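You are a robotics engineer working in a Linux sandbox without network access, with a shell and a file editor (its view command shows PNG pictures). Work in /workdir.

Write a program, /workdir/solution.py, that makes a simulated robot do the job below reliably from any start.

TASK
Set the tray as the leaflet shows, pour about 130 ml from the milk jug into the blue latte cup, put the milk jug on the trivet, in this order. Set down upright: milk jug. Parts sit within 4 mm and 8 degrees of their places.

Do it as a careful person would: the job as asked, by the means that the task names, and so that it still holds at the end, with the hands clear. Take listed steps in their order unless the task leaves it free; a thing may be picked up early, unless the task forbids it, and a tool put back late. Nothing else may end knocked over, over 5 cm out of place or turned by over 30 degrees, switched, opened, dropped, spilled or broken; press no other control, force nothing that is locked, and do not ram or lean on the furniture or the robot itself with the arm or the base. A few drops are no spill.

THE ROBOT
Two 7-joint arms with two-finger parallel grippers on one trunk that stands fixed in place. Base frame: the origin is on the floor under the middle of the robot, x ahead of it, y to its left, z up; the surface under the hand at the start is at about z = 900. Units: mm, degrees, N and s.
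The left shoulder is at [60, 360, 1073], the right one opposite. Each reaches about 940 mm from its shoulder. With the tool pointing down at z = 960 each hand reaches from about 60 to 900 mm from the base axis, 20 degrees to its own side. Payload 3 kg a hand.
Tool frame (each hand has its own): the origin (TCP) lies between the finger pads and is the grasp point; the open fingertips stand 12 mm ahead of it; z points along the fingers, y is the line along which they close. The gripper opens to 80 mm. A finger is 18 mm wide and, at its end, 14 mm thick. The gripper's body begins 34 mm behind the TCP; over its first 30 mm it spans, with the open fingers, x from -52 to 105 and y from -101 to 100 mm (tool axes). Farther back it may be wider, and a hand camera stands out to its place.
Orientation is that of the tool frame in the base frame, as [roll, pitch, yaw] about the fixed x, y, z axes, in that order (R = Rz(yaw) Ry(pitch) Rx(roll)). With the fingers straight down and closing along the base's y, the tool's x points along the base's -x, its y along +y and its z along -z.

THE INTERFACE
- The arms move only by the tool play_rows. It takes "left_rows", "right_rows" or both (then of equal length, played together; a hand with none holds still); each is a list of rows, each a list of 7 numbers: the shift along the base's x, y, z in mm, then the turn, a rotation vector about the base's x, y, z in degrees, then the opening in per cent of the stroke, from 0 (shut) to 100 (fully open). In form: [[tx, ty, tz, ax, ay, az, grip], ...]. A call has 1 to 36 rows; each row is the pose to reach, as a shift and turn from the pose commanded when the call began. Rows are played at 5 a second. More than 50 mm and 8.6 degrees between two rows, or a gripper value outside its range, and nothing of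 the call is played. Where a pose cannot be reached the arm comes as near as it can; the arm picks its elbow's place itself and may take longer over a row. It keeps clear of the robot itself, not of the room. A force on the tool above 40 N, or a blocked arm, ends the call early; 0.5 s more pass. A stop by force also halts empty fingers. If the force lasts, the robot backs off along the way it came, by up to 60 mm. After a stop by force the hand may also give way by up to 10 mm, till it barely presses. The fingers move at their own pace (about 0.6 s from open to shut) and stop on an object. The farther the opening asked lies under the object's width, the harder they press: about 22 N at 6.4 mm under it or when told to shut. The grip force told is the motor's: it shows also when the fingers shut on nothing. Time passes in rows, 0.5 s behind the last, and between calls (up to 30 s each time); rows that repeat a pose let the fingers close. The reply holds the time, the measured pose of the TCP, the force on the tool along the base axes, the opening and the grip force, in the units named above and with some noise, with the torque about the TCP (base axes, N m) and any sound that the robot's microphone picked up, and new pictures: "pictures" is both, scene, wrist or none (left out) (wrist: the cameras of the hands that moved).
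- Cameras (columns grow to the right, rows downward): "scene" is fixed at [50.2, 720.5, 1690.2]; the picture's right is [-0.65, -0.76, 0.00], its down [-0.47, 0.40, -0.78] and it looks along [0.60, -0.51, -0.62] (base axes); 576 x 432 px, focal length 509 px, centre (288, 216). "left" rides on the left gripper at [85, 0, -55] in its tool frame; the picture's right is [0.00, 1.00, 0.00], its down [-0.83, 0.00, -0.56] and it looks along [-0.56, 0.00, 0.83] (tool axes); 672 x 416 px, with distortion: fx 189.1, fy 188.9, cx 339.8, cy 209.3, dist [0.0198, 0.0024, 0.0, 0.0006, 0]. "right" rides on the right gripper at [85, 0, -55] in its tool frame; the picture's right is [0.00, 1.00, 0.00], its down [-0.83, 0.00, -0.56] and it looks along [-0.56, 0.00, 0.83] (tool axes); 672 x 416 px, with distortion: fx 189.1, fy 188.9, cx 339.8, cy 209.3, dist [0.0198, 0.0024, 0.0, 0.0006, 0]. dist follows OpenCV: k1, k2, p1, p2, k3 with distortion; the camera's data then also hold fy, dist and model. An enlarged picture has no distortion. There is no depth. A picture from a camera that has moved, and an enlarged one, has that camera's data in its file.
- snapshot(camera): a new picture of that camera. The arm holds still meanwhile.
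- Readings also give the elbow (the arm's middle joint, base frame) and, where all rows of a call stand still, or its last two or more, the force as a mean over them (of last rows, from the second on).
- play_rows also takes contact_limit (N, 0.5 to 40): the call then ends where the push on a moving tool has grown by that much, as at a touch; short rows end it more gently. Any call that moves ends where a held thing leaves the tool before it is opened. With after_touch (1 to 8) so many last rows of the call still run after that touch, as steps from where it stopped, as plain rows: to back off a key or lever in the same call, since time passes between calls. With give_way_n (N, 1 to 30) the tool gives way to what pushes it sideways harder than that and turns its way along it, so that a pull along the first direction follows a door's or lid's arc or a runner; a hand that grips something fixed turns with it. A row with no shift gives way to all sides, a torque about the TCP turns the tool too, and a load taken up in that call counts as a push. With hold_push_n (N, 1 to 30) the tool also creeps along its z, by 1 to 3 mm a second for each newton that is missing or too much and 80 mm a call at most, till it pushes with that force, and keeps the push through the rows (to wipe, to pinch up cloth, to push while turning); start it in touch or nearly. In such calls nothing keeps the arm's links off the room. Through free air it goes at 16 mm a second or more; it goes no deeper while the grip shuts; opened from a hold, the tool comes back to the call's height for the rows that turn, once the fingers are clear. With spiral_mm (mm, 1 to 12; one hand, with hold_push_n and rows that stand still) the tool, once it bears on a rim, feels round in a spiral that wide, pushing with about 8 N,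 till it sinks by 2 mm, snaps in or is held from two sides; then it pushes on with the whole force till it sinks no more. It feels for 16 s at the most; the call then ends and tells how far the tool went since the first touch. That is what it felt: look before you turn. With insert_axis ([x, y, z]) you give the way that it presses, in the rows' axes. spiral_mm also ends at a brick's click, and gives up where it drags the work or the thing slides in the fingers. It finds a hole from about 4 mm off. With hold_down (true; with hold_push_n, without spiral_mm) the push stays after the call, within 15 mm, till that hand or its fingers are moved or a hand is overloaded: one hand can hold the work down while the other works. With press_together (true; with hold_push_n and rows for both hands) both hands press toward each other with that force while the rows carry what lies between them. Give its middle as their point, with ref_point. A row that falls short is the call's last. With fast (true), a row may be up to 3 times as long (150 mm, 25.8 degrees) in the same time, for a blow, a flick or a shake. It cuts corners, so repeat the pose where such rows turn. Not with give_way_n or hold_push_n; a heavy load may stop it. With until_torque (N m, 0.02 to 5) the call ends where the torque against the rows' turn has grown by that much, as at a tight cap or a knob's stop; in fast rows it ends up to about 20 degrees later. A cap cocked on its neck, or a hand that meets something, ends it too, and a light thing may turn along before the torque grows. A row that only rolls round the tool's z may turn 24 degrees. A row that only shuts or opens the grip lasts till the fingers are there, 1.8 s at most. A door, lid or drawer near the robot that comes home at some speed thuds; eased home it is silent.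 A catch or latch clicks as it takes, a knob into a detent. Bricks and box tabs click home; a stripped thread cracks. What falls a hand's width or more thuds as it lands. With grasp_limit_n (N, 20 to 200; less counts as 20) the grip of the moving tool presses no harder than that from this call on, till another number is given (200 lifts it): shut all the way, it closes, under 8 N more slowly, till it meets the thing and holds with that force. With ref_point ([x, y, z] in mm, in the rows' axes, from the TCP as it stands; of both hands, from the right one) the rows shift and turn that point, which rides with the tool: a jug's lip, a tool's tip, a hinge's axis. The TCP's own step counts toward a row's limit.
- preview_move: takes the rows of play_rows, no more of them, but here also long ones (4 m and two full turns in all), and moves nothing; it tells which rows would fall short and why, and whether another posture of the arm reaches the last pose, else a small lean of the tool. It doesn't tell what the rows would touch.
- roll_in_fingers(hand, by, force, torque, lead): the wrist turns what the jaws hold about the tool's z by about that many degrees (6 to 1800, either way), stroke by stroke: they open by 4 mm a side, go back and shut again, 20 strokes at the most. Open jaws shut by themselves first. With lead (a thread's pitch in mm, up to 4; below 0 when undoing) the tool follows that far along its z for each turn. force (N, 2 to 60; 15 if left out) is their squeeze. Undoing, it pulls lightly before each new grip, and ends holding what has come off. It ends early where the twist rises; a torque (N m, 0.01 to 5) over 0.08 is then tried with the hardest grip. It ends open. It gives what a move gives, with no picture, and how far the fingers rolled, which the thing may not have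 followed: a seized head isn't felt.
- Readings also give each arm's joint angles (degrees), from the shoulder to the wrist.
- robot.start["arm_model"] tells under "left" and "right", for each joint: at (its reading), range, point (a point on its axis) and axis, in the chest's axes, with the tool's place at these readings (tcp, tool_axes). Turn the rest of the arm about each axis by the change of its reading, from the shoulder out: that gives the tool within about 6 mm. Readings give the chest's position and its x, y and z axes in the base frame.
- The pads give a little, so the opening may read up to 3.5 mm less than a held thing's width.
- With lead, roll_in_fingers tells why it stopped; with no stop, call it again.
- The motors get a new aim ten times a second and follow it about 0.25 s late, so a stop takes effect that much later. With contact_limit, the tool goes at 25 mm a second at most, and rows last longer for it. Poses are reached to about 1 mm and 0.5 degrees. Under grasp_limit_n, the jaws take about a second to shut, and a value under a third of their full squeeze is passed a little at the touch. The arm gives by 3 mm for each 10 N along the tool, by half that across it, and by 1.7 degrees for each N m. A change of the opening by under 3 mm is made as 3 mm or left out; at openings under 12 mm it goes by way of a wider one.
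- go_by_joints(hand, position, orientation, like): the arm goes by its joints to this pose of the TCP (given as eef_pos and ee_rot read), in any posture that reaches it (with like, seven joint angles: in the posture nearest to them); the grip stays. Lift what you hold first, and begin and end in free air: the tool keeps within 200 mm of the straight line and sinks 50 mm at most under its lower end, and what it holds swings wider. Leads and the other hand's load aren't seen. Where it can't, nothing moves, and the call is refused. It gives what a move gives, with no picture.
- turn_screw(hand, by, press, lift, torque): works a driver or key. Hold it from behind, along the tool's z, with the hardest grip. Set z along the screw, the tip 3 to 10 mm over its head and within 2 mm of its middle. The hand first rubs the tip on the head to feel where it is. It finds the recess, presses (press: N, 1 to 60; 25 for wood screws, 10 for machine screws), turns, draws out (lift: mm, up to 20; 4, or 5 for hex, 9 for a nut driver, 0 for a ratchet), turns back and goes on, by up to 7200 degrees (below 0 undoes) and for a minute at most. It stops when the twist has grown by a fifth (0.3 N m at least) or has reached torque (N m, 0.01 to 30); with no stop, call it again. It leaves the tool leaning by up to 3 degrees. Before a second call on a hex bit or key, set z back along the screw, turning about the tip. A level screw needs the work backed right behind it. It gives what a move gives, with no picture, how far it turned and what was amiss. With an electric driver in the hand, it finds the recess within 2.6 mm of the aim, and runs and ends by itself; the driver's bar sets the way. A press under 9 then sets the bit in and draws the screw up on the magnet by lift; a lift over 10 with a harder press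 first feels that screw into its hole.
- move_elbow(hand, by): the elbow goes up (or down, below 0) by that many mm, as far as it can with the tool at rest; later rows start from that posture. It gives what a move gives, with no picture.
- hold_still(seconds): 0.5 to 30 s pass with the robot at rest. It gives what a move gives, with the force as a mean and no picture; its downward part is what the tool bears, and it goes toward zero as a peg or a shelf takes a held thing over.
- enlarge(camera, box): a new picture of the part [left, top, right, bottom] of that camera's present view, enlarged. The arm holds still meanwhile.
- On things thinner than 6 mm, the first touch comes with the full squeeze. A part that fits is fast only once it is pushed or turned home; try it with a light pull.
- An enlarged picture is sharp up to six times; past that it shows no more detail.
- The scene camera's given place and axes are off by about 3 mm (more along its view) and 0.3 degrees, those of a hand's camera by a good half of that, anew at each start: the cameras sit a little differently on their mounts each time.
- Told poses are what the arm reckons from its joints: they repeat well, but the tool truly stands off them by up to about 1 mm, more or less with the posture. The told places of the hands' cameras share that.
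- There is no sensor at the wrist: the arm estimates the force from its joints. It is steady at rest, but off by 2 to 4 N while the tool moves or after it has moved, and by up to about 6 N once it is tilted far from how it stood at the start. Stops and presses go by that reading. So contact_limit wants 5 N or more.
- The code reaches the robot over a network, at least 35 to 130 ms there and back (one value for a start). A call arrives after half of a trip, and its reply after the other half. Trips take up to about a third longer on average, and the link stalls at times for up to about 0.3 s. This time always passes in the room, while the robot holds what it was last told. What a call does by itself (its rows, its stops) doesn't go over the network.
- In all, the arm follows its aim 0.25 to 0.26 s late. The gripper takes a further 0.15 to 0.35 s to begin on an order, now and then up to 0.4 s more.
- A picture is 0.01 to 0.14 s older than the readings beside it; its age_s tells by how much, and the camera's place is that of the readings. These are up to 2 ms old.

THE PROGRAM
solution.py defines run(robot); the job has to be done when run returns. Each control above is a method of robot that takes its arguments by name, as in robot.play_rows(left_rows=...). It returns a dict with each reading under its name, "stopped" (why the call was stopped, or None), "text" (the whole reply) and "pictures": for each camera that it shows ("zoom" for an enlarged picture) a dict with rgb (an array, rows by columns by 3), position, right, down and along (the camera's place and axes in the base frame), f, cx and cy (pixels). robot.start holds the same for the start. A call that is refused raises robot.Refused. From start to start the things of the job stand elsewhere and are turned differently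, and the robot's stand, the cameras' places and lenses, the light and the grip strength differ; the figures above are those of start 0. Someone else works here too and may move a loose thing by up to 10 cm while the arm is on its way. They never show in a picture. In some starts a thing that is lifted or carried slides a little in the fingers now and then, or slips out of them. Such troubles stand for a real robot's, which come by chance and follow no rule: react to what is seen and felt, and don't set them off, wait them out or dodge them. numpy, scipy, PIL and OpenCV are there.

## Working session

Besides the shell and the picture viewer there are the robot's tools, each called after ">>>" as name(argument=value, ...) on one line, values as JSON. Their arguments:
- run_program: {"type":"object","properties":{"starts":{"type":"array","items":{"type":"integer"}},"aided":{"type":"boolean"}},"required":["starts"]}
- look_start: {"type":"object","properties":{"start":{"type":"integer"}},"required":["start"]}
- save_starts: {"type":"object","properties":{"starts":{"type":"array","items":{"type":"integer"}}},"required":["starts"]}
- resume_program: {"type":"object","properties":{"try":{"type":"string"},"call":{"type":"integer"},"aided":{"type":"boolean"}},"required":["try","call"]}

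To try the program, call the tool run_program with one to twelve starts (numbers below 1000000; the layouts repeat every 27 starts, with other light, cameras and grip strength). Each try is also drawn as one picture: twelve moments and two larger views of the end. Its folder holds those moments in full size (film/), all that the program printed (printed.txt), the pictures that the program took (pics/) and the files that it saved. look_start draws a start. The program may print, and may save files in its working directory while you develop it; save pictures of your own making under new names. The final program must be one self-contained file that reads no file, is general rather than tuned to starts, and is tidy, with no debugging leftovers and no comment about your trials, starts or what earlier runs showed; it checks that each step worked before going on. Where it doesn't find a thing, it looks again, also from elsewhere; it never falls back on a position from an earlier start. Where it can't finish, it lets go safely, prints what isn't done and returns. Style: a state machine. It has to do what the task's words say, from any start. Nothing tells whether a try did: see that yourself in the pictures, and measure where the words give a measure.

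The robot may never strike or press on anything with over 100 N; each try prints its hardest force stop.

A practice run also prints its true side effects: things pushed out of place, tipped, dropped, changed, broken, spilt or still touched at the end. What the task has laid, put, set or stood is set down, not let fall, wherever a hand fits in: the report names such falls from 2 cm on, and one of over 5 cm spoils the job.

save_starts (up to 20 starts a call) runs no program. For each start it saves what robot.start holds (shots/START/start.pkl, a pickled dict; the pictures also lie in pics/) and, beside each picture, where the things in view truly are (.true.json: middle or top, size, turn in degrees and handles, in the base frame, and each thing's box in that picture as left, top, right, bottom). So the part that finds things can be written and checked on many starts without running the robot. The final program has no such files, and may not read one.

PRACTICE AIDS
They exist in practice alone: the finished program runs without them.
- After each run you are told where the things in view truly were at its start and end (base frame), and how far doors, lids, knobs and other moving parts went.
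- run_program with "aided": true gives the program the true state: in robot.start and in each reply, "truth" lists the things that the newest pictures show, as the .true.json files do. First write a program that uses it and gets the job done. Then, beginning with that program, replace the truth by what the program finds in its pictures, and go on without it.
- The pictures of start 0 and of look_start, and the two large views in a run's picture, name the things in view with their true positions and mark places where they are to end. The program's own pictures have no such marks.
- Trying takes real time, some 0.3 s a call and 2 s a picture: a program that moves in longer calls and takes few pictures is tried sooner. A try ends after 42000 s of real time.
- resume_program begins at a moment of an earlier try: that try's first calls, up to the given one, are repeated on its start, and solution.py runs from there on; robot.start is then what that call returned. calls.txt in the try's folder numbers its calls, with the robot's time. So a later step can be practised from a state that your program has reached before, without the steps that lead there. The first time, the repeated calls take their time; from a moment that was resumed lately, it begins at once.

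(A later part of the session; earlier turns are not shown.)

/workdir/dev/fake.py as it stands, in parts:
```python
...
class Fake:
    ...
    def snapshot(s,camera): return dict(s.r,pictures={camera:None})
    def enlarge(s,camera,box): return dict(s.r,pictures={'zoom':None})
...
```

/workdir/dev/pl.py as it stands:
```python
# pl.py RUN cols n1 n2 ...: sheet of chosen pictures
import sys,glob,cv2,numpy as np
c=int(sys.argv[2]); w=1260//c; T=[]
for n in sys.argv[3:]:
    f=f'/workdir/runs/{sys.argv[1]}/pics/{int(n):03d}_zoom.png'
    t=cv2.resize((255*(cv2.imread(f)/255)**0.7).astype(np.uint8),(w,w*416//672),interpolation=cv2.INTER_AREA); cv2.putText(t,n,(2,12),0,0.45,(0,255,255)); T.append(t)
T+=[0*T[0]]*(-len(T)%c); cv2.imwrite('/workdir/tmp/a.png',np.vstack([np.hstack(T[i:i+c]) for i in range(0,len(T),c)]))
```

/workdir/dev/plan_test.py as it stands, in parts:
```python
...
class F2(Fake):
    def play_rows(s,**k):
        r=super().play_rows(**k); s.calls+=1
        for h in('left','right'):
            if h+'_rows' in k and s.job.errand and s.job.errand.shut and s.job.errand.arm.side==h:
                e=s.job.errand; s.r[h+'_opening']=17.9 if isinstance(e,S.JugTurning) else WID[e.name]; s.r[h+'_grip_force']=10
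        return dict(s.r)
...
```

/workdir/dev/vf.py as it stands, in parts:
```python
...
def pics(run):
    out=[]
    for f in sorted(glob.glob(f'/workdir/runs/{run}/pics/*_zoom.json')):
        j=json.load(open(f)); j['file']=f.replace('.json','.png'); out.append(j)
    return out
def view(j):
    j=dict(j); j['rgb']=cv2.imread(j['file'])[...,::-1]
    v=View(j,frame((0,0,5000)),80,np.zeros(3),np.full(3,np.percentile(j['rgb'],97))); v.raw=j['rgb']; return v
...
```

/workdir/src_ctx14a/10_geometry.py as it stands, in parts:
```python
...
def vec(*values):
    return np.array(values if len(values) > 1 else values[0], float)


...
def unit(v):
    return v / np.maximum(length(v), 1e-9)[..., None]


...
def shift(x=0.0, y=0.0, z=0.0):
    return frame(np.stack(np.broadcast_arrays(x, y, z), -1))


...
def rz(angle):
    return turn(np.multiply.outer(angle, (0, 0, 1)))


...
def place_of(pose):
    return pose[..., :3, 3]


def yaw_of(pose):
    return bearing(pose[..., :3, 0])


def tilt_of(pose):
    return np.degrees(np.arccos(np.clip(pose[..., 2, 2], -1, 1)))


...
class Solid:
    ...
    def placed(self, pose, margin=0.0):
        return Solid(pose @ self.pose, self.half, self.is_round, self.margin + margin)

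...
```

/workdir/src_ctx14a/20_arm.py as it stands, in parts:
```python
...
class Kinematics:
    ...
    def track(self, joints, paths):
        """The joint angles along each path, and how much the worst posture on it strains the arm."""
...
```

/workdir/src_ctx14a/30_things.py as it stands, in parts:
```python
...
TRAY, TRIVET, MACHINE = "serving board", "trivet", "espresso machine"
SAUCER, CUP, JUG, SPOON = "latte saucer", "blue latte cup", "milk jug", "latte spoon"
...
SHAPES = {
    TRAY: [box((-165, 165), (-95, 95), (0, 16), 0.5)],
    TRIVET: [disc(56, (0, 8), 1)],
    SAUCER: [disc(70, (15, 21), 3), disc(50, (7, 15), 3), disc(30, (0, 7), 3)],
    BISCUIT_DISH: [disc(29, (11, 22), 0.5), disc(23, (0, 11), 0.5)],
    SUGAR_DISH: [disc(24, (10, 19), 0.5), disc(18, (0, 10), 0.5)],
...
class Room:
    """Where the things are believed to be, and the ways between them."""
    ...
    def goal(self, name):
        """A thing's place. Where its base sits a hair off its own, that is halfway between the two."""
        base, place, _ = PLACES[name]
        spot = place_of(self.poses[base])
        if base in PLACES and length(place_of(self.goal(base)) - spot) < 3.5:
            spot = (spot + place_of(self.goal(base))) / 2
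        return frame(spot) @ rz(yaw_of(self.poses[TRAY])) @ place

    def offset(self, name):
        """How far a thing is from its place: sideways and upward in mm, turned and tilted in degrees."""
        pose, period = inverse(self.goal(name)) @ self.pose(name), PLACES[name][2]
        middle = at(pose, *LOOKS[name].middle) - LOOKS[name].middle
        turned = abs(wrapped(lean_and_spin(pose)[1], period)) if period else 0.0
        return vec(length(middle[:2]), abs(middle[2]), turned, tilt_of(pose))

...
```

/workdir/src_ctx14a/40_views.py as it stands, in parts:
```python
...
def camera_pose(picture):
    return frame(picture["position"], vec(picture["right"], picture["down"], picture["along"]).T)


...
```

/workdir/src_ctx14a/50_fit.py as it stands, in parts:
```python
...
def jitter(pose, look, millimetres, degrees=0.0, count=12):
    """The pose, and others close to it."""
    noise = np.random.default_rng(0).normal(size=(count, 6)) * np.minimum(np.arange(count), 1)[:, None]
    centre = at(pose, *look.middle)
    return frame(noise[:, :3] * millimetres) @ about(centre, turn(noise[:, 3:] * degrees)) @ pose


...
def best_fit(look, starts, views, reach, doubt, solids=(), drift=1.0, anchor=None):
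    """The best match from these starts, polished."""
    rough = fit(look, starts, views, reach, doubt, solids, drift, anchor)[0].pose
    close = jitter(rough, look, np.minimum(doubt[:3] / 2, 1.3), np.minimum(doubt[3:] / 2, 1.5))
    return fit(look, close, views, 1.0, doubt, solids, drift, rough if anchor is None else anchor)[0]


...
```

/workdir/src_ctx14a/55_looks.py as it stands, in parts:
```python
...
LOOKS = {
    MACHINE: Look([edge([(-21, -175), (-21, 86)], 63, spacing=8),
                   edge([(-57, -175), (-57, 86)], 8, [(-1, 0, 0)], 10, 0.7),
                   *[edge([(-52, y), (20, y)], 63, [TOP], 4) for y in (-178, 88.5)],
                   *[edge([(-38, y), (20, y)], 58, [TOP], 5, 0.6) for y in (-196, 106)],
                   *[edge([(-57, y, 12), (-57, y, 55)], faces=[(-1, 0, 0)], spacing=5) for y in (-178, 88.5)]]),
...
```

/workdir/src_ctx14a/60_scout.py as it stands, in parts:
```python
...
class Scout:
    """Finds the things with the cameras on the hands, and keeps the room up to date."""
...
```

View /workdir/tmp/a.png

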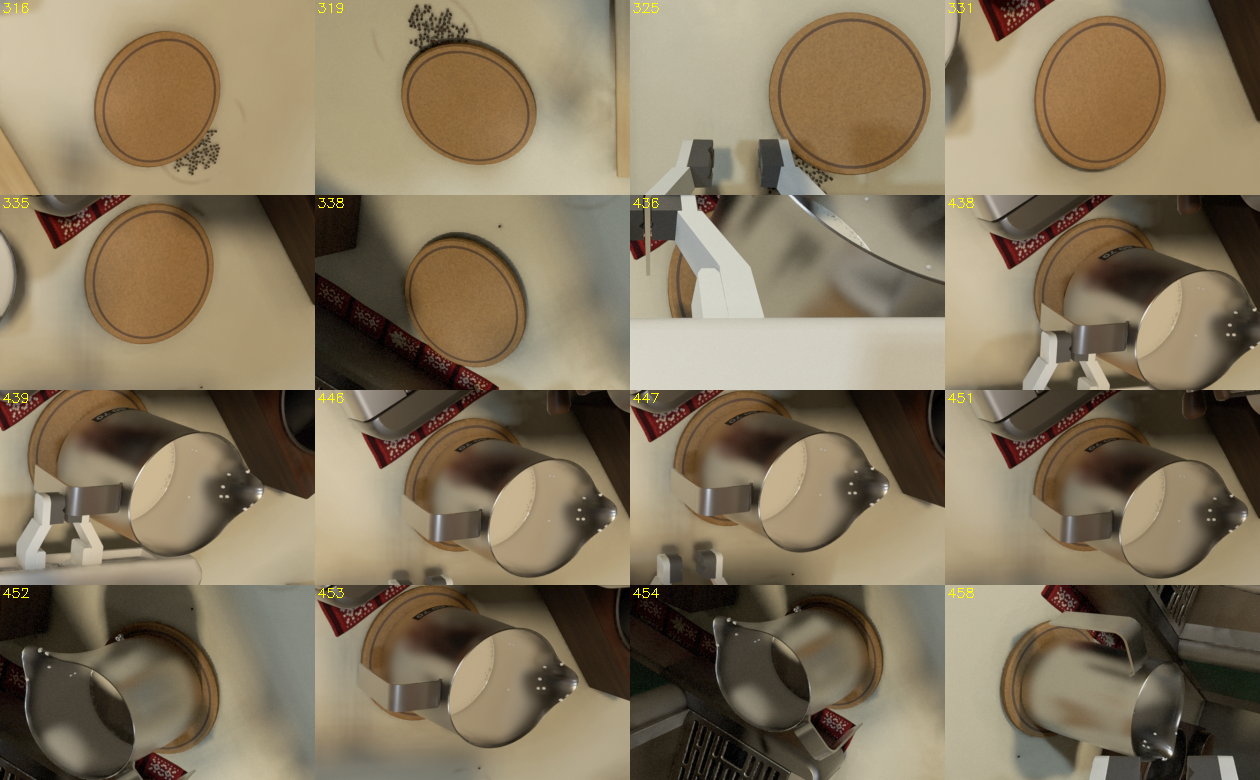

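```bash
cd /workdir && export OMP_NUM_THREADS=1 OPENBLAS_NUM_THREADS=1; cat > tmp/q.py <<'E'
import sys; sys.path.insert(0,'/workdir/dev')
from vf import *
J={int(j['file'].split('/')[-1][:3]):j for j in pics('041_start1036')}
def f(name,ns,P,sp=8,bl=()):
    V=[view(J[n]) for n in ns]; L=LOOKS[name]
    m=best_fit(L,jitter(P,L,vec(sp,sp,0.5),vec(0.5,0.5,6),60),V,3.0,vec(24,24,2,3,3,20),bl,len(V)>1)
    print(name,ns,place_of(m.pose).round(1),'tilt %.1f yaw %.0f share %.2f'%(tilt_of(m.pose),yaw_of(m.pose),m.share)); return m.pose
f(TRIVET,[316,317],shift(855,-115,900)); f(TRIVET,[323],shift(855,-115,900)); f(TRIVET,[325],shift(875,-80,900),20)
f(TRIVET,[331,332],shift(900,-35,900)); f(TRIVET,[335,336],shift(905,-30,900)); f(TRIVET,[337,338],shift(905,-30,900))
for a,b,z in(([438],[439],928),([446],[447],908),([451,452],[453,454],908)):
    P=f(JUG,b,shift(908,-25,z)@rz(150)); f(TRIVET,a,shift(908,-25,900),8,[s.placed(P) for s in SHAPES[JUG]])
for n in (458,461,463,465): f(JUG,[n],P)
for n,j in J.items():
    if 465<n<560:
        p=vec(j['position']); R=camera_pose(j)[:3,:3]; d=R@vec((336-j['cx'])/j['f'],(208-j['cy'])/j['f'],1); h=p+d*(930-p[2])/d[2]; print(n,*p.round().astype(int),'>',*h[:2].round().astype(int),end=' | ')
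E
python3 tmp/q.py
```

```text
trivet [316, 317] [ 856.1 -112.5  899.7] tilt 1.0 yaw -9 share 0.52
trivet [323] [ 855.8 -117.3  897.9] tilt 1.5 yaw -2 share 0.61
trivet [325] [ 897.6 -107.4  899.9] tilt 2.7 yaw -2 share 0.39
trivet [331, 332] [910.7 -29.1 904.2] tilt 3.9 yaw -2 share 0.51
trivet [335, 336] [913.6 -18.5 900. ] tilt 3.8 yaw -2 share 0.36
trivet [337, 338] [911.   -8.3 900. ] tilt 4.6 yaw 1 share 0.50
milk jug [439] [909.8 -12.6 928.3] tilt 0.7 yaw 149 share 0.54
trivet [438] [909.   -6.2 899.6] tilt 2.8 yaw 1 share 0.53
milk jug [447] [910.2  -7.3 908.8] tilt 0.3 yaw 151 share 0.53
trivet [446] [909.3  -5.9 898.5] tilt 1.4 yaw 2 share 0.60
milk jug [453, 454] [912.2  -7.1 909. ] tilt 0.4 yaw 152 share 0.54
trivet [451, 452] [910.6  -6.7 898.1] tilt 0.6 yaw 3 share 0.54
milk jug [458] [914.2 -11.5 907.5] tilt 0.3 yaw 153 share 0.51
milk jug [461] [911.8  -8.  907.5] tilt 0.7 yaw 153 share 0.53
milk jug [463] [913.2  -9.9 908. ] tilt 0.9 yaw 152 share 0.53
milk jug [465] [913.3  -8.3 907.3] tilt 1.0 yaw 154 share 0.53
476 774 185 1320 > 898 47 | 477 774 -205 1321 > 900 -65 | 478 773 185 1320 > 930 -34 | 480 774 -205 1321 > 932 37 | 484 702 -30 1118 > 942 8 | 486 788 -48 1091 > 962 -8 | 488 799 -36 1090 > 963 -15 | 490 799 -36 1090 > 963 -14 | 502 774 189 1321 > 898 49 | 503 774 -201 1320 > 900 -60 | 504 774 189 1321 > 929 -29 | 505 774 -201 1320 > 932 42 | 513 774 192 1320 > 899 54 | 514 774 -197 1319 > 901 -57 | 515 774 192 1320 > 931 -28 | 516 774 -197 1319 > 932 39 | 523 774 192 1320 > 899 54 | 524 774 -198 1320 > 900 -57 | 525 773 192 1321 > 933 -29 | 526 774 -198 1320 > 932 40 | 534 775 192 1320 > 901 55 | 535 774 -197 1320 > 900 -55 | 536 775 192 1320 > 932 -29 | 537 774 -197 1320 > 932 40 | 544 775 193 1320 > 898 53 | 545 774 -197 1320 > 900 -56 | 546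 775 193 1320 > 929 -29 | 547 774 -197 1320 > 931 41 | 551 729 202 1241 > 942 73 | 552 875 -172 1240 > 924 -6 | 553 728 202 1241 > 949 -27 | 554 875 -172 1240 > 927 48 | 
```

```bash
cd /workdir && cat dev/b2.py | head -20; cat src/55_looks.py; cat dev/y0.py | head -70
```

```text
# offline access to src/*.py and the y0 logs
import glob,sys,pickle,json,os
sys.path.insert(0,'/workdir/dev')
for f in sorted(glob.glob('/workdir/src/*.py')): exec(compile(open(f).read(),f,'exec'))
from logs import load,sheet
np.set_printoptions(precision=2,suppress=True,linewidth=200)
SIZE_Z={TRAY:16,TRIVET:8,SAUCER:21,BISCUIT_DISH:22,SUGAR_DISH:19,BISCUIT:19,SUGAR:16,SPOON:8,CUP:65,JUG:110}
OFFX={CUP:17.5,JUG:11.3}
NAME={'tray':TRAY,'trivet':TRIVET,'saucer':SAUCER,'green':BISCUIT_DISH,'blue':SUGAR_DISH,'biscuit':BISCUIT,'lump':SUGAR,'spoon':SPOON,'cup':CUP,'jug':JUG}
def things(e):
    tr=e.get('truth') or []
    return {t['name']:t for t in (tr['things'] if isinstance(tr,dict) else tr)}
def true_pose(t): return frame(t['centre'])@rz(t['yaw'])@shift(-OFFX.get(t['name'],0),0,-SIZE_Z[t['name']]/2)
def tool_of(e):
    s,h=e['state'],e['hand']
    return frame(s[h+'_eef_pos'],Rotation.from_euler('xyz',s[h+'_ee_rot'],degrees=True).as_matrix())
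import types
_START=pickle.load(open('/workdir/shots/0/start.pkl','rb'))
def other_blinds(e):
    link=types.SimpleNamespace(readings={**_START,**e['state']})
def dish_edges(rim, z, floor, foot):
    return [edge(oval(rim), z), edge(oval(rim - 2.5), z, (TOP, INSIDE), weight=0.5),
            edge(oval(floor), 8, [(-0.85, 0.53)], weight=0.6), edge(oval(foot), 0, [(0.85, -0.45)], weight=0.3)]


def recess_edges(corners):
    return [edge(corners, 16, [TOP], 6), edge(corners, 11, [INSIDE], 6, 0.5)]


def mirrored(corners):
    return np.concatenate([corners, vec(corners)[::-1] * (1, -1, 1)])


def level(corners, z):
    return np.column_stack([corners, np.full(len(corners), z)])


ALL_ROUND = range(0, 360, 15)
CUP_HANDLE = [(49, -13, 63), (54, -9.5, 62), (61, -7.5, 62), (72, -7, 61), (79, -6.8, 58)]
JUG_SPOUT = [(-28.6, 28.6, 109.6), (-36, 20.5, 110), (-42, 14.5, 110), (-50, 9, 109), (-56, 4, 108.5), (-57.5, 0, 108)]
# The lump stands on the counter, on the board or in its dish, or it leans on the board's edge.
LUMP_LIES = (np.concatenate([shift(z=vec(COUNTER_TOP, BOARD_TOP, BOARD_TOP + 8.5) + 8),
                             shift(z=COUNTER_TOP + 12.5) @ leanings(28, 8)])[:, None]
             @ rz(np.arange(0, 90, 15)) @ shift(z=-8)).reshape(-1, 4, 4)
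LOOKS = {
    MACHINE: Look([edge([(-21, -175), (-21, 86)], 63, spacing=8),
                   edge([(-57, -175), (-57, 86)], 8, [(-1, 0, 0)], 10, 0.7),
                   *[edge([(-52, y), (20, y)], 63, [TOP], 4) for y in (-178, 88.5)],
                   *[edge([(-38, y), (20, y)], 58, [TOP], 5, 0.6) for y in (-196, 106)],
                   *[edge([(-57, y, 12), (-57, y, 55)], faces=[(-1, 0, 0)], spacing=5) for y in (-178, 88.5)]]),
    TRAY: Look([edge(oblong(165, 95, 14), 16, spacing=10), edge(oblong(165, 95, 14), 0, [SIDE], 14, 0.5),
                *recess_edges(oval(31.5, middle=(-78, 0))), *recess_edges(oval(21.3, middle=(48, 34))),
                *recess_edges(oval(16.3, middle=(122, 34))), *recess_edges(oblong(64.7, 13.7, 13.7, (80, -52)))],
               patch=(70, 16, 95), tint=((-1.7, -0.6), (0.15, 0.42), (-0.28, 0)), spins=range(0, 360, 30)),
    TRIVET: Look([edge(oval(56), 7.7, spacing=6), edge(oval(55.6), 0, [SIDE], 6, 0.5),
                  edge(oval(50), 8, [TOP], 8, 0.5), edge(oval(48), 8, [TOP], 8, 0.5)],
                 patch=(0, 8, 56), tint=((-1.3, -0.5), (0.2, 0.4), (-0.6, -0.25)), lean=3),
    SAUCER: Look([edge(oval(70), 21, spacing=6), edge(oval(67.5), 21, [TOP], 6)],
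                 patch=(0, 21, 70), tint=((-0.8, 0.5), (-0.1, 0.08), (-0.08, 0.3)), lean=15),
    BISCUIT_DISH: Look(dish_edges(28.85, 21.7, 17.8, 19.2),
                       patch=(0, 17, 29), tint=((-2.3, -0.5), (-0.8, -0.17), (-0.35, 0.1)), lean=30),
    SUGAR_DISH: Look(dish_edges(23.8, 18.8, 14, 14.7),
                     patch=(0, 15, 24), tint=((-2.5, -0.5), (-0.7, 0), (0.3, 1.3)), lean=30),
    BISCUIT: Look(bulk=np.concatenate([level(oval(r), z) for r, z in (
                      (14.3, 0), (16.5, 2.6), (16.3, 7.8), (13.7, 13.5), (8, 17.5), (2, 19))]),
                  patch=(0, 8, 16), tint=((-1.4, -0.3), (0.18, 0.4), (-0.7, -0.32)), lean=30),
    SUGAR: Look([edge(oblong(7.83, 7.83), 15.85, spacing=2), edge(oblong(7.8, 7.8), 0.15, [SIDE], 2, 0.7),
                 *[edge([(7.8 * x, 7.8 * y, 0), (7.8 * x, 7.8 * y, 16)], faces=[(x, 0, 0), (0, y, 0)], spacing=2)
                   for x in (-1, 1) for y in (-1, 1)]],
                patch=(0, 12, 10), tint=((-1, 0.3), (-0.16, 0.07), (-0.08, 0.42)), spins=(0, 30, 60), lean=30,
                lies=LUMP_LIES),
    SPOON: Look([edge(oval(16.7, 11.2, (-44, 0), (12, 348)), 6.5),
                 edge([(-10, 1.85), (-28, 1.85)], 6), edge([(-28, -1.85), (-10, -1.85)], 6),
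                 edge(oblong(35, 4.9, 1, (25.3, 0)), 7.5, weight=0.6),
                 edge(oblong(35, 4.9, 1, (25.3, 0)), 0.5, [SIDE], weight=0.4)],
                patch=(-44, 6, 13), tint=((-1.5, 0.5), (-0.1, 0.1), (-0.1, 0.3)), spins=ALL_ROUND),
    CUP: Look([edge(oval(49.9, span=(18, 342)), 64, spacing=5), edge(oval(46), 64, (TOP, INSIDE), 5, 0.6),
               edge(CUP_HANDLE, spacing=2.5, weight=1.5), edge(mirrored(CUP_HANDLE)[5:], spacing=2.5, weight=1.5)],
              patch=(0, 64, 50), tint=((-3, -0.8), (-0.7, 0.3), (0.3, 1.5)), spins=ALL_ROUND, lean=12),
    JUG: Look([edge(np.concatenate([level(oval(40.4, span=(-135, 135)), 109.6), mirrored(JUG_SPOUT)]), spacing=4),
               edge(oval(43), 0, [SIDE], 6, 0.5), edge([(45, -9), (72, -9)], 102.3), edge([(72, 9), (45, 9)], 102.3),
               *[edge([(74.7, y, 100), (74.7, y, 34)], faces=[(1, 0, 0), (0, y / 9, 0)], spacing=4) for y in (-9, 9)]],
              patch=(0, 109, 41), tint=((-1.2, 0.5), (-0.1, 0.15), (-0.15, 0.2)), spins=ALL_ROUND),
}
OPEN_FINGERS = Look([edge(vec(line) * (1, side, 1), faces=[(1, 0, 0)], spacing=1) for side in (-1, 1) for line in (
    [(9.6, 40, 8.7), (9.6, 52.5, 8.7)], [(9.7, 48.8, -5.6), (9.7, 48.8, 7.9)], [(9.7, 53.7, -5.6), (9.7, 53.7, 7.9)],
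    [(-6.7, 47.5, -6.7), (8.3, 47.5, -6.7)], [(-7.5, 39.5, -6.3), (-7.5, 46.5, -6.3)],
    [(9.9, 48.6, -8.1), (9.9, 55.6, -19.1)], [(9.9, 56.2, -8.1), (9.9, 61.6, -16.6)],
    [(-8.5, 48.2, -8.3), (-8.5, 54.2, -17.8)])])
# dev overlay: logs pictures, truth and errors to files; the logic stays unaided
import pickle,time,traceback
np.set_printoptions(precision=1,suppress=True,linewidth=200)
SIZE_Z={TRAY:16,TRIVET:8,SAUCER:21,BISCUIT_DISH:22,SUGAR_DISH:19,BISCUIT:19,SUGAR:16,SPOON:8,CUP:65,JUG:110}
OFFX={CUP:17.5,JUG:11.3}
SHORT={TRAY:'tray',TRIVET:'trivet',SAUCER:'saucer',BISCUIT_DISH:'green',SUGAR_DISH:'blue',BISCUIT:'biscuit',SUGAR:'lump',SPOON:'spoon',CUP:'cup',JUG:'jug',MACHINE:'machine'}
class D: log=[]; T={}; n=0; tag=''; lines=[]; link=None; job=None; scores=[]; states=[]; trace=[]
def say(*a): D.lines.append(f"{D.n:3d} {D.link.readings['time_s']:6.1f} "+' '.join(str(x) for x in a))
_call=Link.call
def _note(r):
    tr=r.get('truth')
    for t in (tr['things'] if isinstance(tr,dict) else tr or []):
        old=D.T.get(t['name']); D.T[t['name']]=t
        if old and t['name'] in SHORT and D.job and not D.job.room.holder(t['name']) and not (D.job.errand and D.job.errand.name==t['name'] and D.job.errand.lifted is not None) and length(vec(old['centre'])-t['centre'])>2.5: say('  TRUTH MOVED',SHORT[t['name']],old['centre'],t['centre'],'yaw',old['yaw'],t['yaw'],'tilt',t['tilt'])
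def call(s,name,**a):
    D.link=s; r=_call(s,name,**a); D.n+=1; _note(r)
    D.trace.append(dict(n=D.n,name=name,args={k:(v[-1],len(v)) if k.endswith('_rows') else v for k,v in a.items()},state={k:v for k,v in s.readings.items() if k not in('pictures','truth','text','arm_model')},T={k:(t['centre'],t['yaw'],t['tilt']) for k,t in D.T.items() if k in SHORT},text=r.get('text','')[-300:] if r.get('stopped') or name=='move_elbow' else ''))
    if r.get('stopped'): say('  stopped:',r['stopped'])
    if name=='enlarge':
        p=r['pictures']['zoom']; arm=[x for x in D.job.room.arms if x.side==a['camera']][0]
        D.log.append(dict(pic={**p,'rgb':None,'png':cv2.imencode('.png',p['rgb'])[1]},hand=a['camera'],tag=D.tag,truth=r.get('truth'),call=D.n,offset=arm.camera.offset,white=arm.camera.white,
            beliefs={n:D.job.room.pose(n) for n in D.job.room.poses},held=[x.held for x in D.job.room.arms],state={k:v for k,v in s.readings.items() if k not in('pictures','truth','text','arm_model')}))
    return r
Link.call=call
def err(name,P):
    t=D.T.get(name)
    if not t: return f'at {place_of(P)} tilt {tilt_of(P):.0f}'
    tt=t['tilt'] if name!=SUGAR else abs(wrapped(t['tilt'],90))
    return f"err {at(P,OFFX.get(name,0),0,SIZE_Z[name]/2)-vec(t['centre'])} tilt {tilt_of(P):.1f}/{tt:.0f}"+(f" yaw {wrapped(yaw_of(P)-t['yaw'],90 if name==SUGAR else 360):.1f}" if len(LOOKS[name].spins)>1 else '')
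_bf=best_fit
def best_fit(*a,**k):
    r=_bf(*a,**k); D.scores+=[r[1],r[2]]; return r
_track=Scout.track
def track(s,name,arms,views=None):
    D.tag='track '+SHORT[name]; D.scores=[]; b=s.room.pose(name); r=_track(s,name,arms,views); P=s.room.pose(name); h=s.room.holder(name)
    say(f'  #{len(D.log)-1} track',SHORT[name],''.join(a.side[0] for a in arms),r,'/'.join('%.2f'%x for x in D.scores),'moved %.1f'%length(place_of(P)-place_of(b)),err(name,P),f'held o={h.opening}' if h else ''); return r
Scout.track=track
_spot=Scout.spot; _cu=Scout.close_ups; _credit=Scout.credit; _search=search; _identify=identify
def spot(s,name,views,middle,half):
    global search,identify
    D.tag='spot '+SHORT[name]; t0=time.process_time(); txt=[]
    def good(P): t=D.T.get(name); return '' if not t else '*' if length(at(P,OFFX.get(name,0),0,SIZE_Z[name]/2)-vec(t['centre']))<6 else '!'
    def search(*a):
        global identify
        F=_search(*a); txt.extend('%.2f%s'%(m*s.credit(name,p),good(p)) for p,m in sorted(F,key=lambda f:-f[1]*s.credit(name,f[0]))[:4]); txt.append('|')
        def identify(*a): p,m=_identify(*a); txt.append('%.2f%s'%(m,good(p))); return p,m
        return F
    try: r=_spot(s,name,views,middle,half)
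    finally: search,identify=_search,_identify
    say(f'  #{len(D.log)-1} spot',SHORT[name],r,*txt,err(name,s.room.poses[name]) if r else '','cpu %.1f'%(time.process_time()-t0)); D.tag='tile'; return r
Scout.spot=spot
_sm=Scout.spot_machine
def sm(s,g):
    r=_sm(s,g); t=D.T.get('power button'); say('  machine',r,place_of(s.room.machine) if r else '',t and t['centre']); return r
Scout.spot_machine=sm
_cr=Scout.crumbs
def cr(s):
    r=_cr(s); say('  crumbs',r); return r
Scout.crumbs=cr
_dl=drink_level
def drink_level(*a):
    r=_dl(*a); p=D.job.pourer; say(f'  #{len(D.log)-1} level %.2f clear %.3f milk %.1f tilt %.1f'%(*r,cup_volume(r[0])-cup_volume(p.espresso or r[0]),tilt_of(D.job.room.pose(JUG))),'true tilt',D.T.get(JUG,{}).get('tilt'),'o',p.arm.opening); return r
_ip=Errand.is_in_place
def ip(s,l=1.0):
    r=_ip(s,l); txt=''
    if D.T:
        def tp(n): t=D.T[n]; return frame(t['centre'])@rz(t['yaw'])@shift(-OFFX.get(n,0),0,-SIZE_Z[n]/2)
        b,pl,per=PLACES[s.name]; G=frame(place_of(tp(b)))@rz(D.T[TRAY]['yaw'])@pl; E=inverse(G)@tp(s.name)
        txt=f"TRUE {place_of(E)} yaw {wrapped(yaw_of(E),per) if per else 0:.1f} tilt {D.T[s.name]['tilt']}"
    say('  placed',SHORT[s.name],r,s.room.offset(s.name),txt); return r
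```

```bash
cd /workdir && export OMP_NUM_THREADS=1 OPENBLAS_NUM_THREADS=1; cat > tmp/q.py <<'E'
import sys; sys.path.insert(0,'/workdir/dev')
from vf import *
J={int(j['file'].split('/')[-1][:3]):j for j in pics('041_start1036')}
def cross(ns):
    A=np.zeros((3,3)); b=np.zeros(3)
    for n in ns:
        j=J[n]; d=unit(camera_pose(j)[:3,:3]@vec((336-j['cx'])/j['f'],(208-j['cy'])/j['f'],1)); M=np.eye(3)-np.outer(d,d); A+=M; b+=M@vec(j['position'])
    return np.linalg.solve(A,b).round(1)
for ns in ([331,332],[335,336],[337,338],[451,452],[453,454],[478,480]): print(ns,cross(ns))
for z0 in (900,904):
    A=[types.SimpleNamespace(held=None)]*2; room=Room(A); sc=Scout(room); room.poses[TRAY]=shift(594,177,900)@rz(-89); room.poses[TRIVET]=shift(910.7,-29,z0)
    def t(name,ns):
        r=sc.track(name,A,[view(J[n]) for n in ns]); P=room.poses[name]; print(name,ns,r,place_of(P).round(1),'tilt %.1f'%tilt_of(P),room.offset(JUG) if JUG in room.poses else '')
    t(TRIVET,[335,336]); room.poses[JUG]=shift(909.8,-12.6,928.3)@rz(149); t(TRIVET,[436]); t(TRIVET,[438]); room.poses[JUG]=shift(909.8,-12.6,928.3)@rz(149); t(JUG,[439]); room.poses[JUG]=room.goal(JUG)@rz(149+89)
    t(TRIVET,[446]); t(JUG,[447]); t(TRIVET,[451,452]); t(JUG,[453,454])
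E
python3 tmp/q.py; sed -n 432,447p runs/041_start1036/calls.txt | paste -s
```

```text
[331, 332] [915.3 -32.9 898.2]
[335, 336] [914.  -31.6 902.1]
[337, 338] [914.9 -14.6 892.8]
[451, 452] [916.2 -10.9 901.1]
[453, 454] [905.4  -4.4 992. ]
[478, 480] [906.8  -0.3 990.2]
trivet [335, 336] True [911.1 -15.3 899.4] tilt 3.4 
trivet [436] False [911.1 -15.3 899.4] tilt 3.4 [ 3.06 20.91  0.    0.  ]
trivet [438] True [910.6  -7.6 897.9] tilt 4.4 [ 3.06 20.91  0.    0.  ]
milk jug [439] True [910.2 -12.3 928.8] tilt 0.2 [ 4.51 22.86  0.    0.18]
trivet [446] True [909.6  -6.5 897.6] tilt 2.7 [0. 0. 0. 0.]
milk jug [447] True [911.3  -8.9 906.9] tilt 0.1 [2.87 1.3  0.   0.11]
trivet [451, 452] True [911.   -7.5 897.7] tilt 4.6 [2.87 1.3  0.   0.11]
milk jug [453, 454] True [912.4  -7.9 908.1] tilt 0.1 [1.3  2.34 0.   0.14]
trivet [335, 336] True [910.8 -12.8 904.2] tilt 3.8 
trivet [436] None [910.8 -12.8 904.2] tilt 3.8 [ 1.01 16.1   0.    0.  ]
trivet [438] True [911.5  -8.2 903.5] tilt 13.6 [ 1.01 16.1   0.    0.  ]
milk jug [439] True [910.2 -12.3 928.8] tilt 0.2 [ 4.15 17.27  0.    0.18]
trivet [446] True [909.7  -6.5 897.6] tilt 2.9 [0. 0. 0. 0.]
milk jug [447] True [911.4  -8.9 906.9] tilt 0.1 [2.84 1.32 0.   0.12]
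trivet [451, 452] True [911.   -7.5 897.7] tilt 4.5 [2.84 1.32 0.   0.12]
milk jug [453, 454] True [912.4  -7.9 908.1] tilt 0.1 [1.31 2.36 0.   0.14]
432 692.0 s play_rows	433 697.1 s play_rows	434 697.2 s enlarge	435 697.4 s enlarge	436 705.0 s enlarge	437 705.1 s enlarge	438 710.5 s play_rows	439 711.3 s go_by_joints	440 717.9 s play_rows	441 718.0 s enlarge	442 723.9 s play_rows	443 724.0 s enlarge	444 725.8 s play_rows	445 726.0 s enlarge	446 727.9 s move_elbow	447 728.1 s enlarge
```

```bash
cd /workdir && python3 dev/pl.py 041_start1036 3 381 465 490 453 478 504; sed -n 447,484p runs/041_start1036/calls.txt | paste -s | sed 's/ s play_rows/p/g; s/ s enlarge/e/g'
```

```text
447 728.1e	448 729.9p	449 730.7p	450 732.4p	451 734.3p	452 735.9p	453 736.9p	454 738.4p	455 743.6p	456 748.8p	457 754.4p	458 754.6e	459 754.7e	460 761.0e	461 761.2e	462 767.1p	463 767.9 s go_by_joints	464 772.6p	465 774.2 s go_by_joints	466 779.1p	467 784.0p	468 784.1e	469 784.2e	470 790.9e	471 791.0e	472 796.1p	473 797.0 s go_by_joints	474 801.7p	475 802.5 s go_by_joints	476 807.4p	477 812.2p	478 812.3e	479 812.5e	480 818.5e	481 818.6e	482 823.7p	483 824.5 s go_by_joints	484 829.2p
```

View /workdir/tmp/a.png

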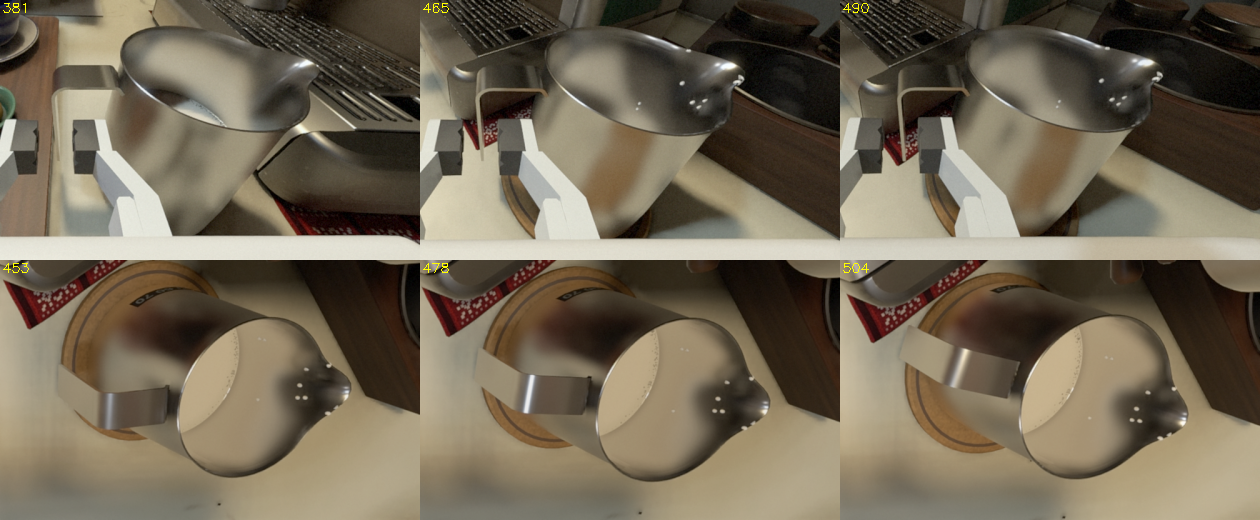

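```bash
cd /workdir && cat > solution.py <<'E'
import numpy as np
from scipy.spatial.transform import Rotation as R
def run(robot):
    r=robot.snapshot(camera='right')
    def show(r,tag):
        tr=r.get('truth'); T={t['name']:t for t in (tr['things'] if isinstance(tr,dict) else tr or [])}
        j=T.get('milk jug'); t=T.get('trivet'); l=''
        if j:
            Rj=R.from_euler('z',j['yaw'],degrees=True).as_matrix(); o=np.array(j['centre'])-Rj@[11.3,0,55]
            l=(Rj.T@(np.array(r['right_eef_pos'])-o)).round(1), (Rj.T@R.from_euler('xyz',r['right_ee_rot'],degrees=True).as_matrix())[:,2].round(2)
        print(tag,r['right_eef_pos'],r['right_opening'],r['right_contact_force'],j and (j['centre'],j['yaw'],j['tilt']),t and (t['centre'],t['tilt']),l)
    show(r,'s'); print(r['right_joint angles'])
    z=R.from_euler('xyz',r['right_ee_rot'],degrees=True).as_matrix()[:,2]
    for i in range(4):
        r=robot.play_rows(right_rows=[[*(z*3.5),0,0,0,20],[*(z*7),0,0,0,20]],pictures='wrist'); show(r,i)
        robot.enlarge(camera='right',box=[240,140,440,264])
    r=robot.play_rows(right_rows=[[0,0,0,0,0,0,0]]*5,pictures='wrist'); show(r,'shut')
    robot.enlarge(camera='right',box=[240,140,440,264])
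E
```

```text
(no output)
```

>>> resume_program(try="041_start1036", call=449, aided=true)

```text
start 1036: the program crashed; ended at 731 s after 1 calls; force stops 0; side effects: none; picture: runs/042_start1036/film.png
truly, at the start (base frame, mm): serving board middle [594.0, 177.0, 908.0], turned -89.0 degrees; latte saucer middle [649.0, -128.0, 920.0], turned -91.0 degrees; blue latte cup middle [776.0, 234.0, 932.0], turned 110.0 degrees; biscuit dish middle [738.0, -270.0, 918.0], turned -131.0 degrees; sugar dish middle [537.0, -361.0, 916.0], turned 170.0 degrees; almond biscuit middle [639.0, -250.0, 920.0], turned 165.0 degrees; sugar lump middle [545.0, -249.0, 918.0], turned 81.0 degrees; latte spoon middle [528.0, -157.0, 923.0], turned -91.0 degrees; milk jug middle [765.0, 87.0, 955.0], turned -118.0 degrees; trivet middle [855.0, -115.0, 904.0], turned 169.0 degrees; grind button middle [896.0, 274.0, 1168.0], slid to -0.0 (shut 0.0, open 2.0); power button middle [902.0, 274.0, 1192.0], slid to -0.0 (shut 0.0, open 2.0); two-cup button middle [899.0, 124.0, 1180.0], slid to -0.0 (shut 0.0, open 2.0); portafilter middle [885.0, 186.0, 1104.0], turned -104.0 degrees; crockery board middle [610.0, -199.0, 909.0], turned -91.0 degrees; steam wand middle [907.0, 104.0, 1097.0], turned to -0.0 degrees (shut 0.0, open 45.0)
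truly, at the end (base frame, mm): serving board middle [594.0, 177.0, 908.0], turned -89.0 degrees; latte saucer middle [593.0, 256.0, 921.0], turned -81.0 degrees; blue latte cup middle [593.0, 273.0, 951.0], turned 91.0 degrees; biscuit dish middle [629.0, 129.0, 922.0], turned -84.0 degrees; sugar dish middle [630.0, 56.0, 920.0], turned -138.0 degrees; almond biscuit middle [629.0, 130.0, 929.0], turned -177.0 degrees; sugar lump middle [629.0, 56.0, 927.0], turned -180.0 degrees; latte spoon middle [543.0, 95.0, 915.0], turned -89.0 degrees; milk jug middle [904.0, 0.0, 963.0], turned 144.0 degrees; trivet middle [911.0, -8.0, 904.0], turned 172.0 degrees; steam wand middle [907.0, 104.0, 1097.0], turned to -0.0 degrees (shut 0.0, open 45.0); portafilter middle [885.0, 186.0, 1104.0], turned -104.0 degrees; drip tray middle [924.0, 231.0, 935.0], turned -90.0 degrees; drip grid middle [940.0, 231.0, 959.0], turned -90.0 degrees; knock box middle [1097.0, -52.0, 935.0], turned -77.0 degrees; top coffee cabinet drawer middle [705.0, 150.0, 771.0], slid to 0.0 (shut 0.0, open 475.0)
truly, parts that move: grind button slides from 0 (shut) to 2 (open) mm: -0 at the start, -0 to -0 on the way, -0 at the end; power button slides from 0 (shut) to 2 (open) mm: -0 at the start, -0 to -0 on the way, -0 at the end; two-cup button slides from 0 (shut) to 2 (open) mm: -0 at the start, -0 to -0 on the way, -0 at the end; steam wand turns from 0 (shut) to 45 (open) degrees: -0 at the start, -0 to -0 on the way, -0 at the end; grind size dial turns from 0 (shut) to 60 (open) degrees: -60 at the start, -60 to -60 on the way, -60 at the end; steam dial turns from 0 (shut) to 60 (open) degrees: 0 at the start, 0 to 0 on the way, 0 at the end; top coffee cabinet drawer slides from 0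 (shut) to 475 (open) mm: 0 at the start, 0 to 0 on the way, 0 at the end; second coffee cabinet drawer slides from 0 (shut) to 475 (open) mm: 0 at the start, 0 to 0 on the way, 0 at the end
Traceback (most recent call last):
  File "solution.py", line 12, in run
    show(r,'s'); print(r['right_joint angles'])
    ~~~~^^^^^^^
  File "solution.py", line 10, in show
    l=(Rj.T@(np.array(r['right_eef_pos'])-o)).round(1), (Rj.T@R.from_euler('xyz',r['right_ee_rot'],degrees=True).as_matrix())[:,2].round(2)
                      ~^^^^^^^^^^^^^^^^^
KeyError: 'right_eef_pos'
```

```bash
cd /workdir && sed -i "s/r=robot.snapshot(camera='right')/r={**robot.start,**robot.snapshot(camera='right')}/" solution.py && head -5 solution.py
```

```text
import numpy as np
from scipy.spatial.transform import Rotation as R
def run(robot):
    r={**robot.start,**robot.snapshot(camera='right')}
    def show(r,tag):
```

>>> resume_program(try="041_start1036", call=449, aided=true)

```text
start 1036: the program ran to its end; ended at 738 s after 11 calls; force stops 0; side effects: none; picture: runs/043_start1036/film.png
truly, at the start (base frame, mm): serving board middle [594.0, 177.0, 908.0], turned -89.0 degrees; latte saucer middle [649.0, -128.0, 920.0], turned -91.0 degrees; blue latte cup middle [776.0, 234.0, 932.0], turned 110.0 degrees; biscuit dish middle [738.0, -270.0, 918.0], turned -131.0 degrees; sugar dish middle [537.0, -361.0, 916.0], turned 170.0 degrees; almond biscuit middle [639.0, -250.0, 920.0], turned 165.0 degrees; sugar lump middle [545.0, -249.0, 918.0], turned 81.0 degrees; latte spoon middle [528.0, -157.0, 923.0], turned -91.0 degrees; milk jug middle [765.0, 87.0, 955.0], turned -118.0 degrees; trivet middle [855.0, -115.0, 904.0], turned 169.0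 degrees; grind button middle [896.0, 274.0, 1168.0], slid to -0.0 (shut 0.0, open 2.0); power button middle [902.0, 274.0, 1192.0], slid to -0.0 (shut 0.0, open 2.0); two-cup button middle [899.0, 124.0, 1180.0], slid to -0.0 (shut 0.0, open 2.0); portafilter middle [885.0, 186.0, 1104.0], turned -104.0 degrees; crockery board middle [610.0, -199.0, 909.0], turned -91.0 degrees; steam wand middle [907.0, 104.0, 1097.0], turned to -0.0 degrees (shut 0.0, open 45.0)
truly, at the end (base frame, mm): serving board middle [594.0, 177.0, 908.0], turned -89.0 degrees; latte saucer middle [593.0, 256.0, 921.0], turned -81.0 degrees; blue latte cup middle [593.0, 273.0, 951.0], turned 91.0 degrees; biscuit dish middle [629.0, 129.0, 922.0], turned -84.0 degrees; sugar dish middle [630.0, 56.0, 920.0], turned -138.0 degrees; almond biscuit middle [629.0, 130.0, 929.0], turned -177.0 degrees; sugar lump middle [629.0, 56.0, 927.0], turned -180.0 degrees; latte spoon middle [543.0, 95.0, 915.0], turned -89.0 degrees; milk jug middle [906.0, 6.0, 963.0], turned 134.0 degrees; trivet middle [911.0, -8.0, 904.0], turned 171.0 degrees; steam wand middle [907.0, 104.0, 1097.0], turned to -0.0 degrees (shut 0.0, open 45.0); portafilter middle [885.0, 186.0, 1104.0], turned -104.0 degrees; drip tray middle [924.0, 231.0, 935.0], turned -90.0 degrees; drip grid middle [940.0, 231.0, 959.0], turned -90.0 degrees; knock box middle [1097.0, -52.0, 935.0], turned -77.0 degrees; woven mat middle [1027.0, 229.0, 901.0], turned -90.0 degrees
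truly, parts that move: grind button slides from 0 (shut) to 2 (open) mm: -0 at the start, -0 to -0 on the way, -0 at the end; power button slides from 0 (shut) to 2 (open) mm: -0 at the start, -0 to -0 on the way, -0 at the end; two-cup button slides from 0 (shut) to 2 (open) mm: -0 at the start, -0 to -0 on the way, -0 at the end; steam wand turns from 0 (shut) to 45 (open) degrees: -0 at the start, -0 to -0 on the way, -0 at the end; top coffee cabinet drawer slides from 0 (shut) to 475 (open) mm: 0 at the start, 0 to 0 on the way, 0 at the end
s [832.0, 6.5, 1002.4] 15.8 [-2.0, 4.7, 3.1] ([904.0, 0.0, 963.0], 144.0, 0) ([911.0, -8.0, 904.0], 0) (array([73.4, 37.1, 94.4]), array([ 0.02, -1.  , -0.04]))
[16.5, 47.5, 6.2, 76.9, 125.0, 43.1, 39.0]
0 [836.0, 12.0, 1002.7] 15.8 [-2.6, 3.4, 1.7] ([904.0, 0.0, 963.0], 144.0, 0) ([911.0, -8.0, 904.0], 0) (array([73.4, 30.3, 94.7]), array([ 0.02, -1.  , -0.04]))
1 [840.2, 17.6, 1001.9] 15.8 [-2.5, 2.4, 2.3] ([904.0, 0.0, 963.0], 144.0, 0) ([911.0, -8.0, 904.0], 0) (array([73.3, 23.3, 93.9]), array([ 0.02, -1.  , -0.04]))
2 [843.7, 23.9, 1002.4] 15.8 [-3.5, 1.5, 2.2] ([905.0, 3.0, 963.0], 139.0, 0) ([911.0, -8.0, 904.0], 0) (array([71.3, 24.4, 94.4]), array([ 0.11, -0.99, -0.04]))
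3 [847.9, 28.9, 1001.6] 15.8 [-3.7, 1.9, 1.8] ([907.0, 6.0, 963.0], 135.0, 0) ([911.0, -8.0, 904.0], 0) (array([69.3, 25.6, 93.6]), array([ 0.18, -0.98, -0.04]))
shut [847.9, 29.1, 1001.6] 0.0 [-3.3, 2.5, 1.6] ([906.0, 6.0, 963.0], 134.0, 0) ([911.0, -8.0, 904.0], 0) (array([68.3, 25.7, 93.6]), array([ 0.19, -0.98, -0.04]))
```

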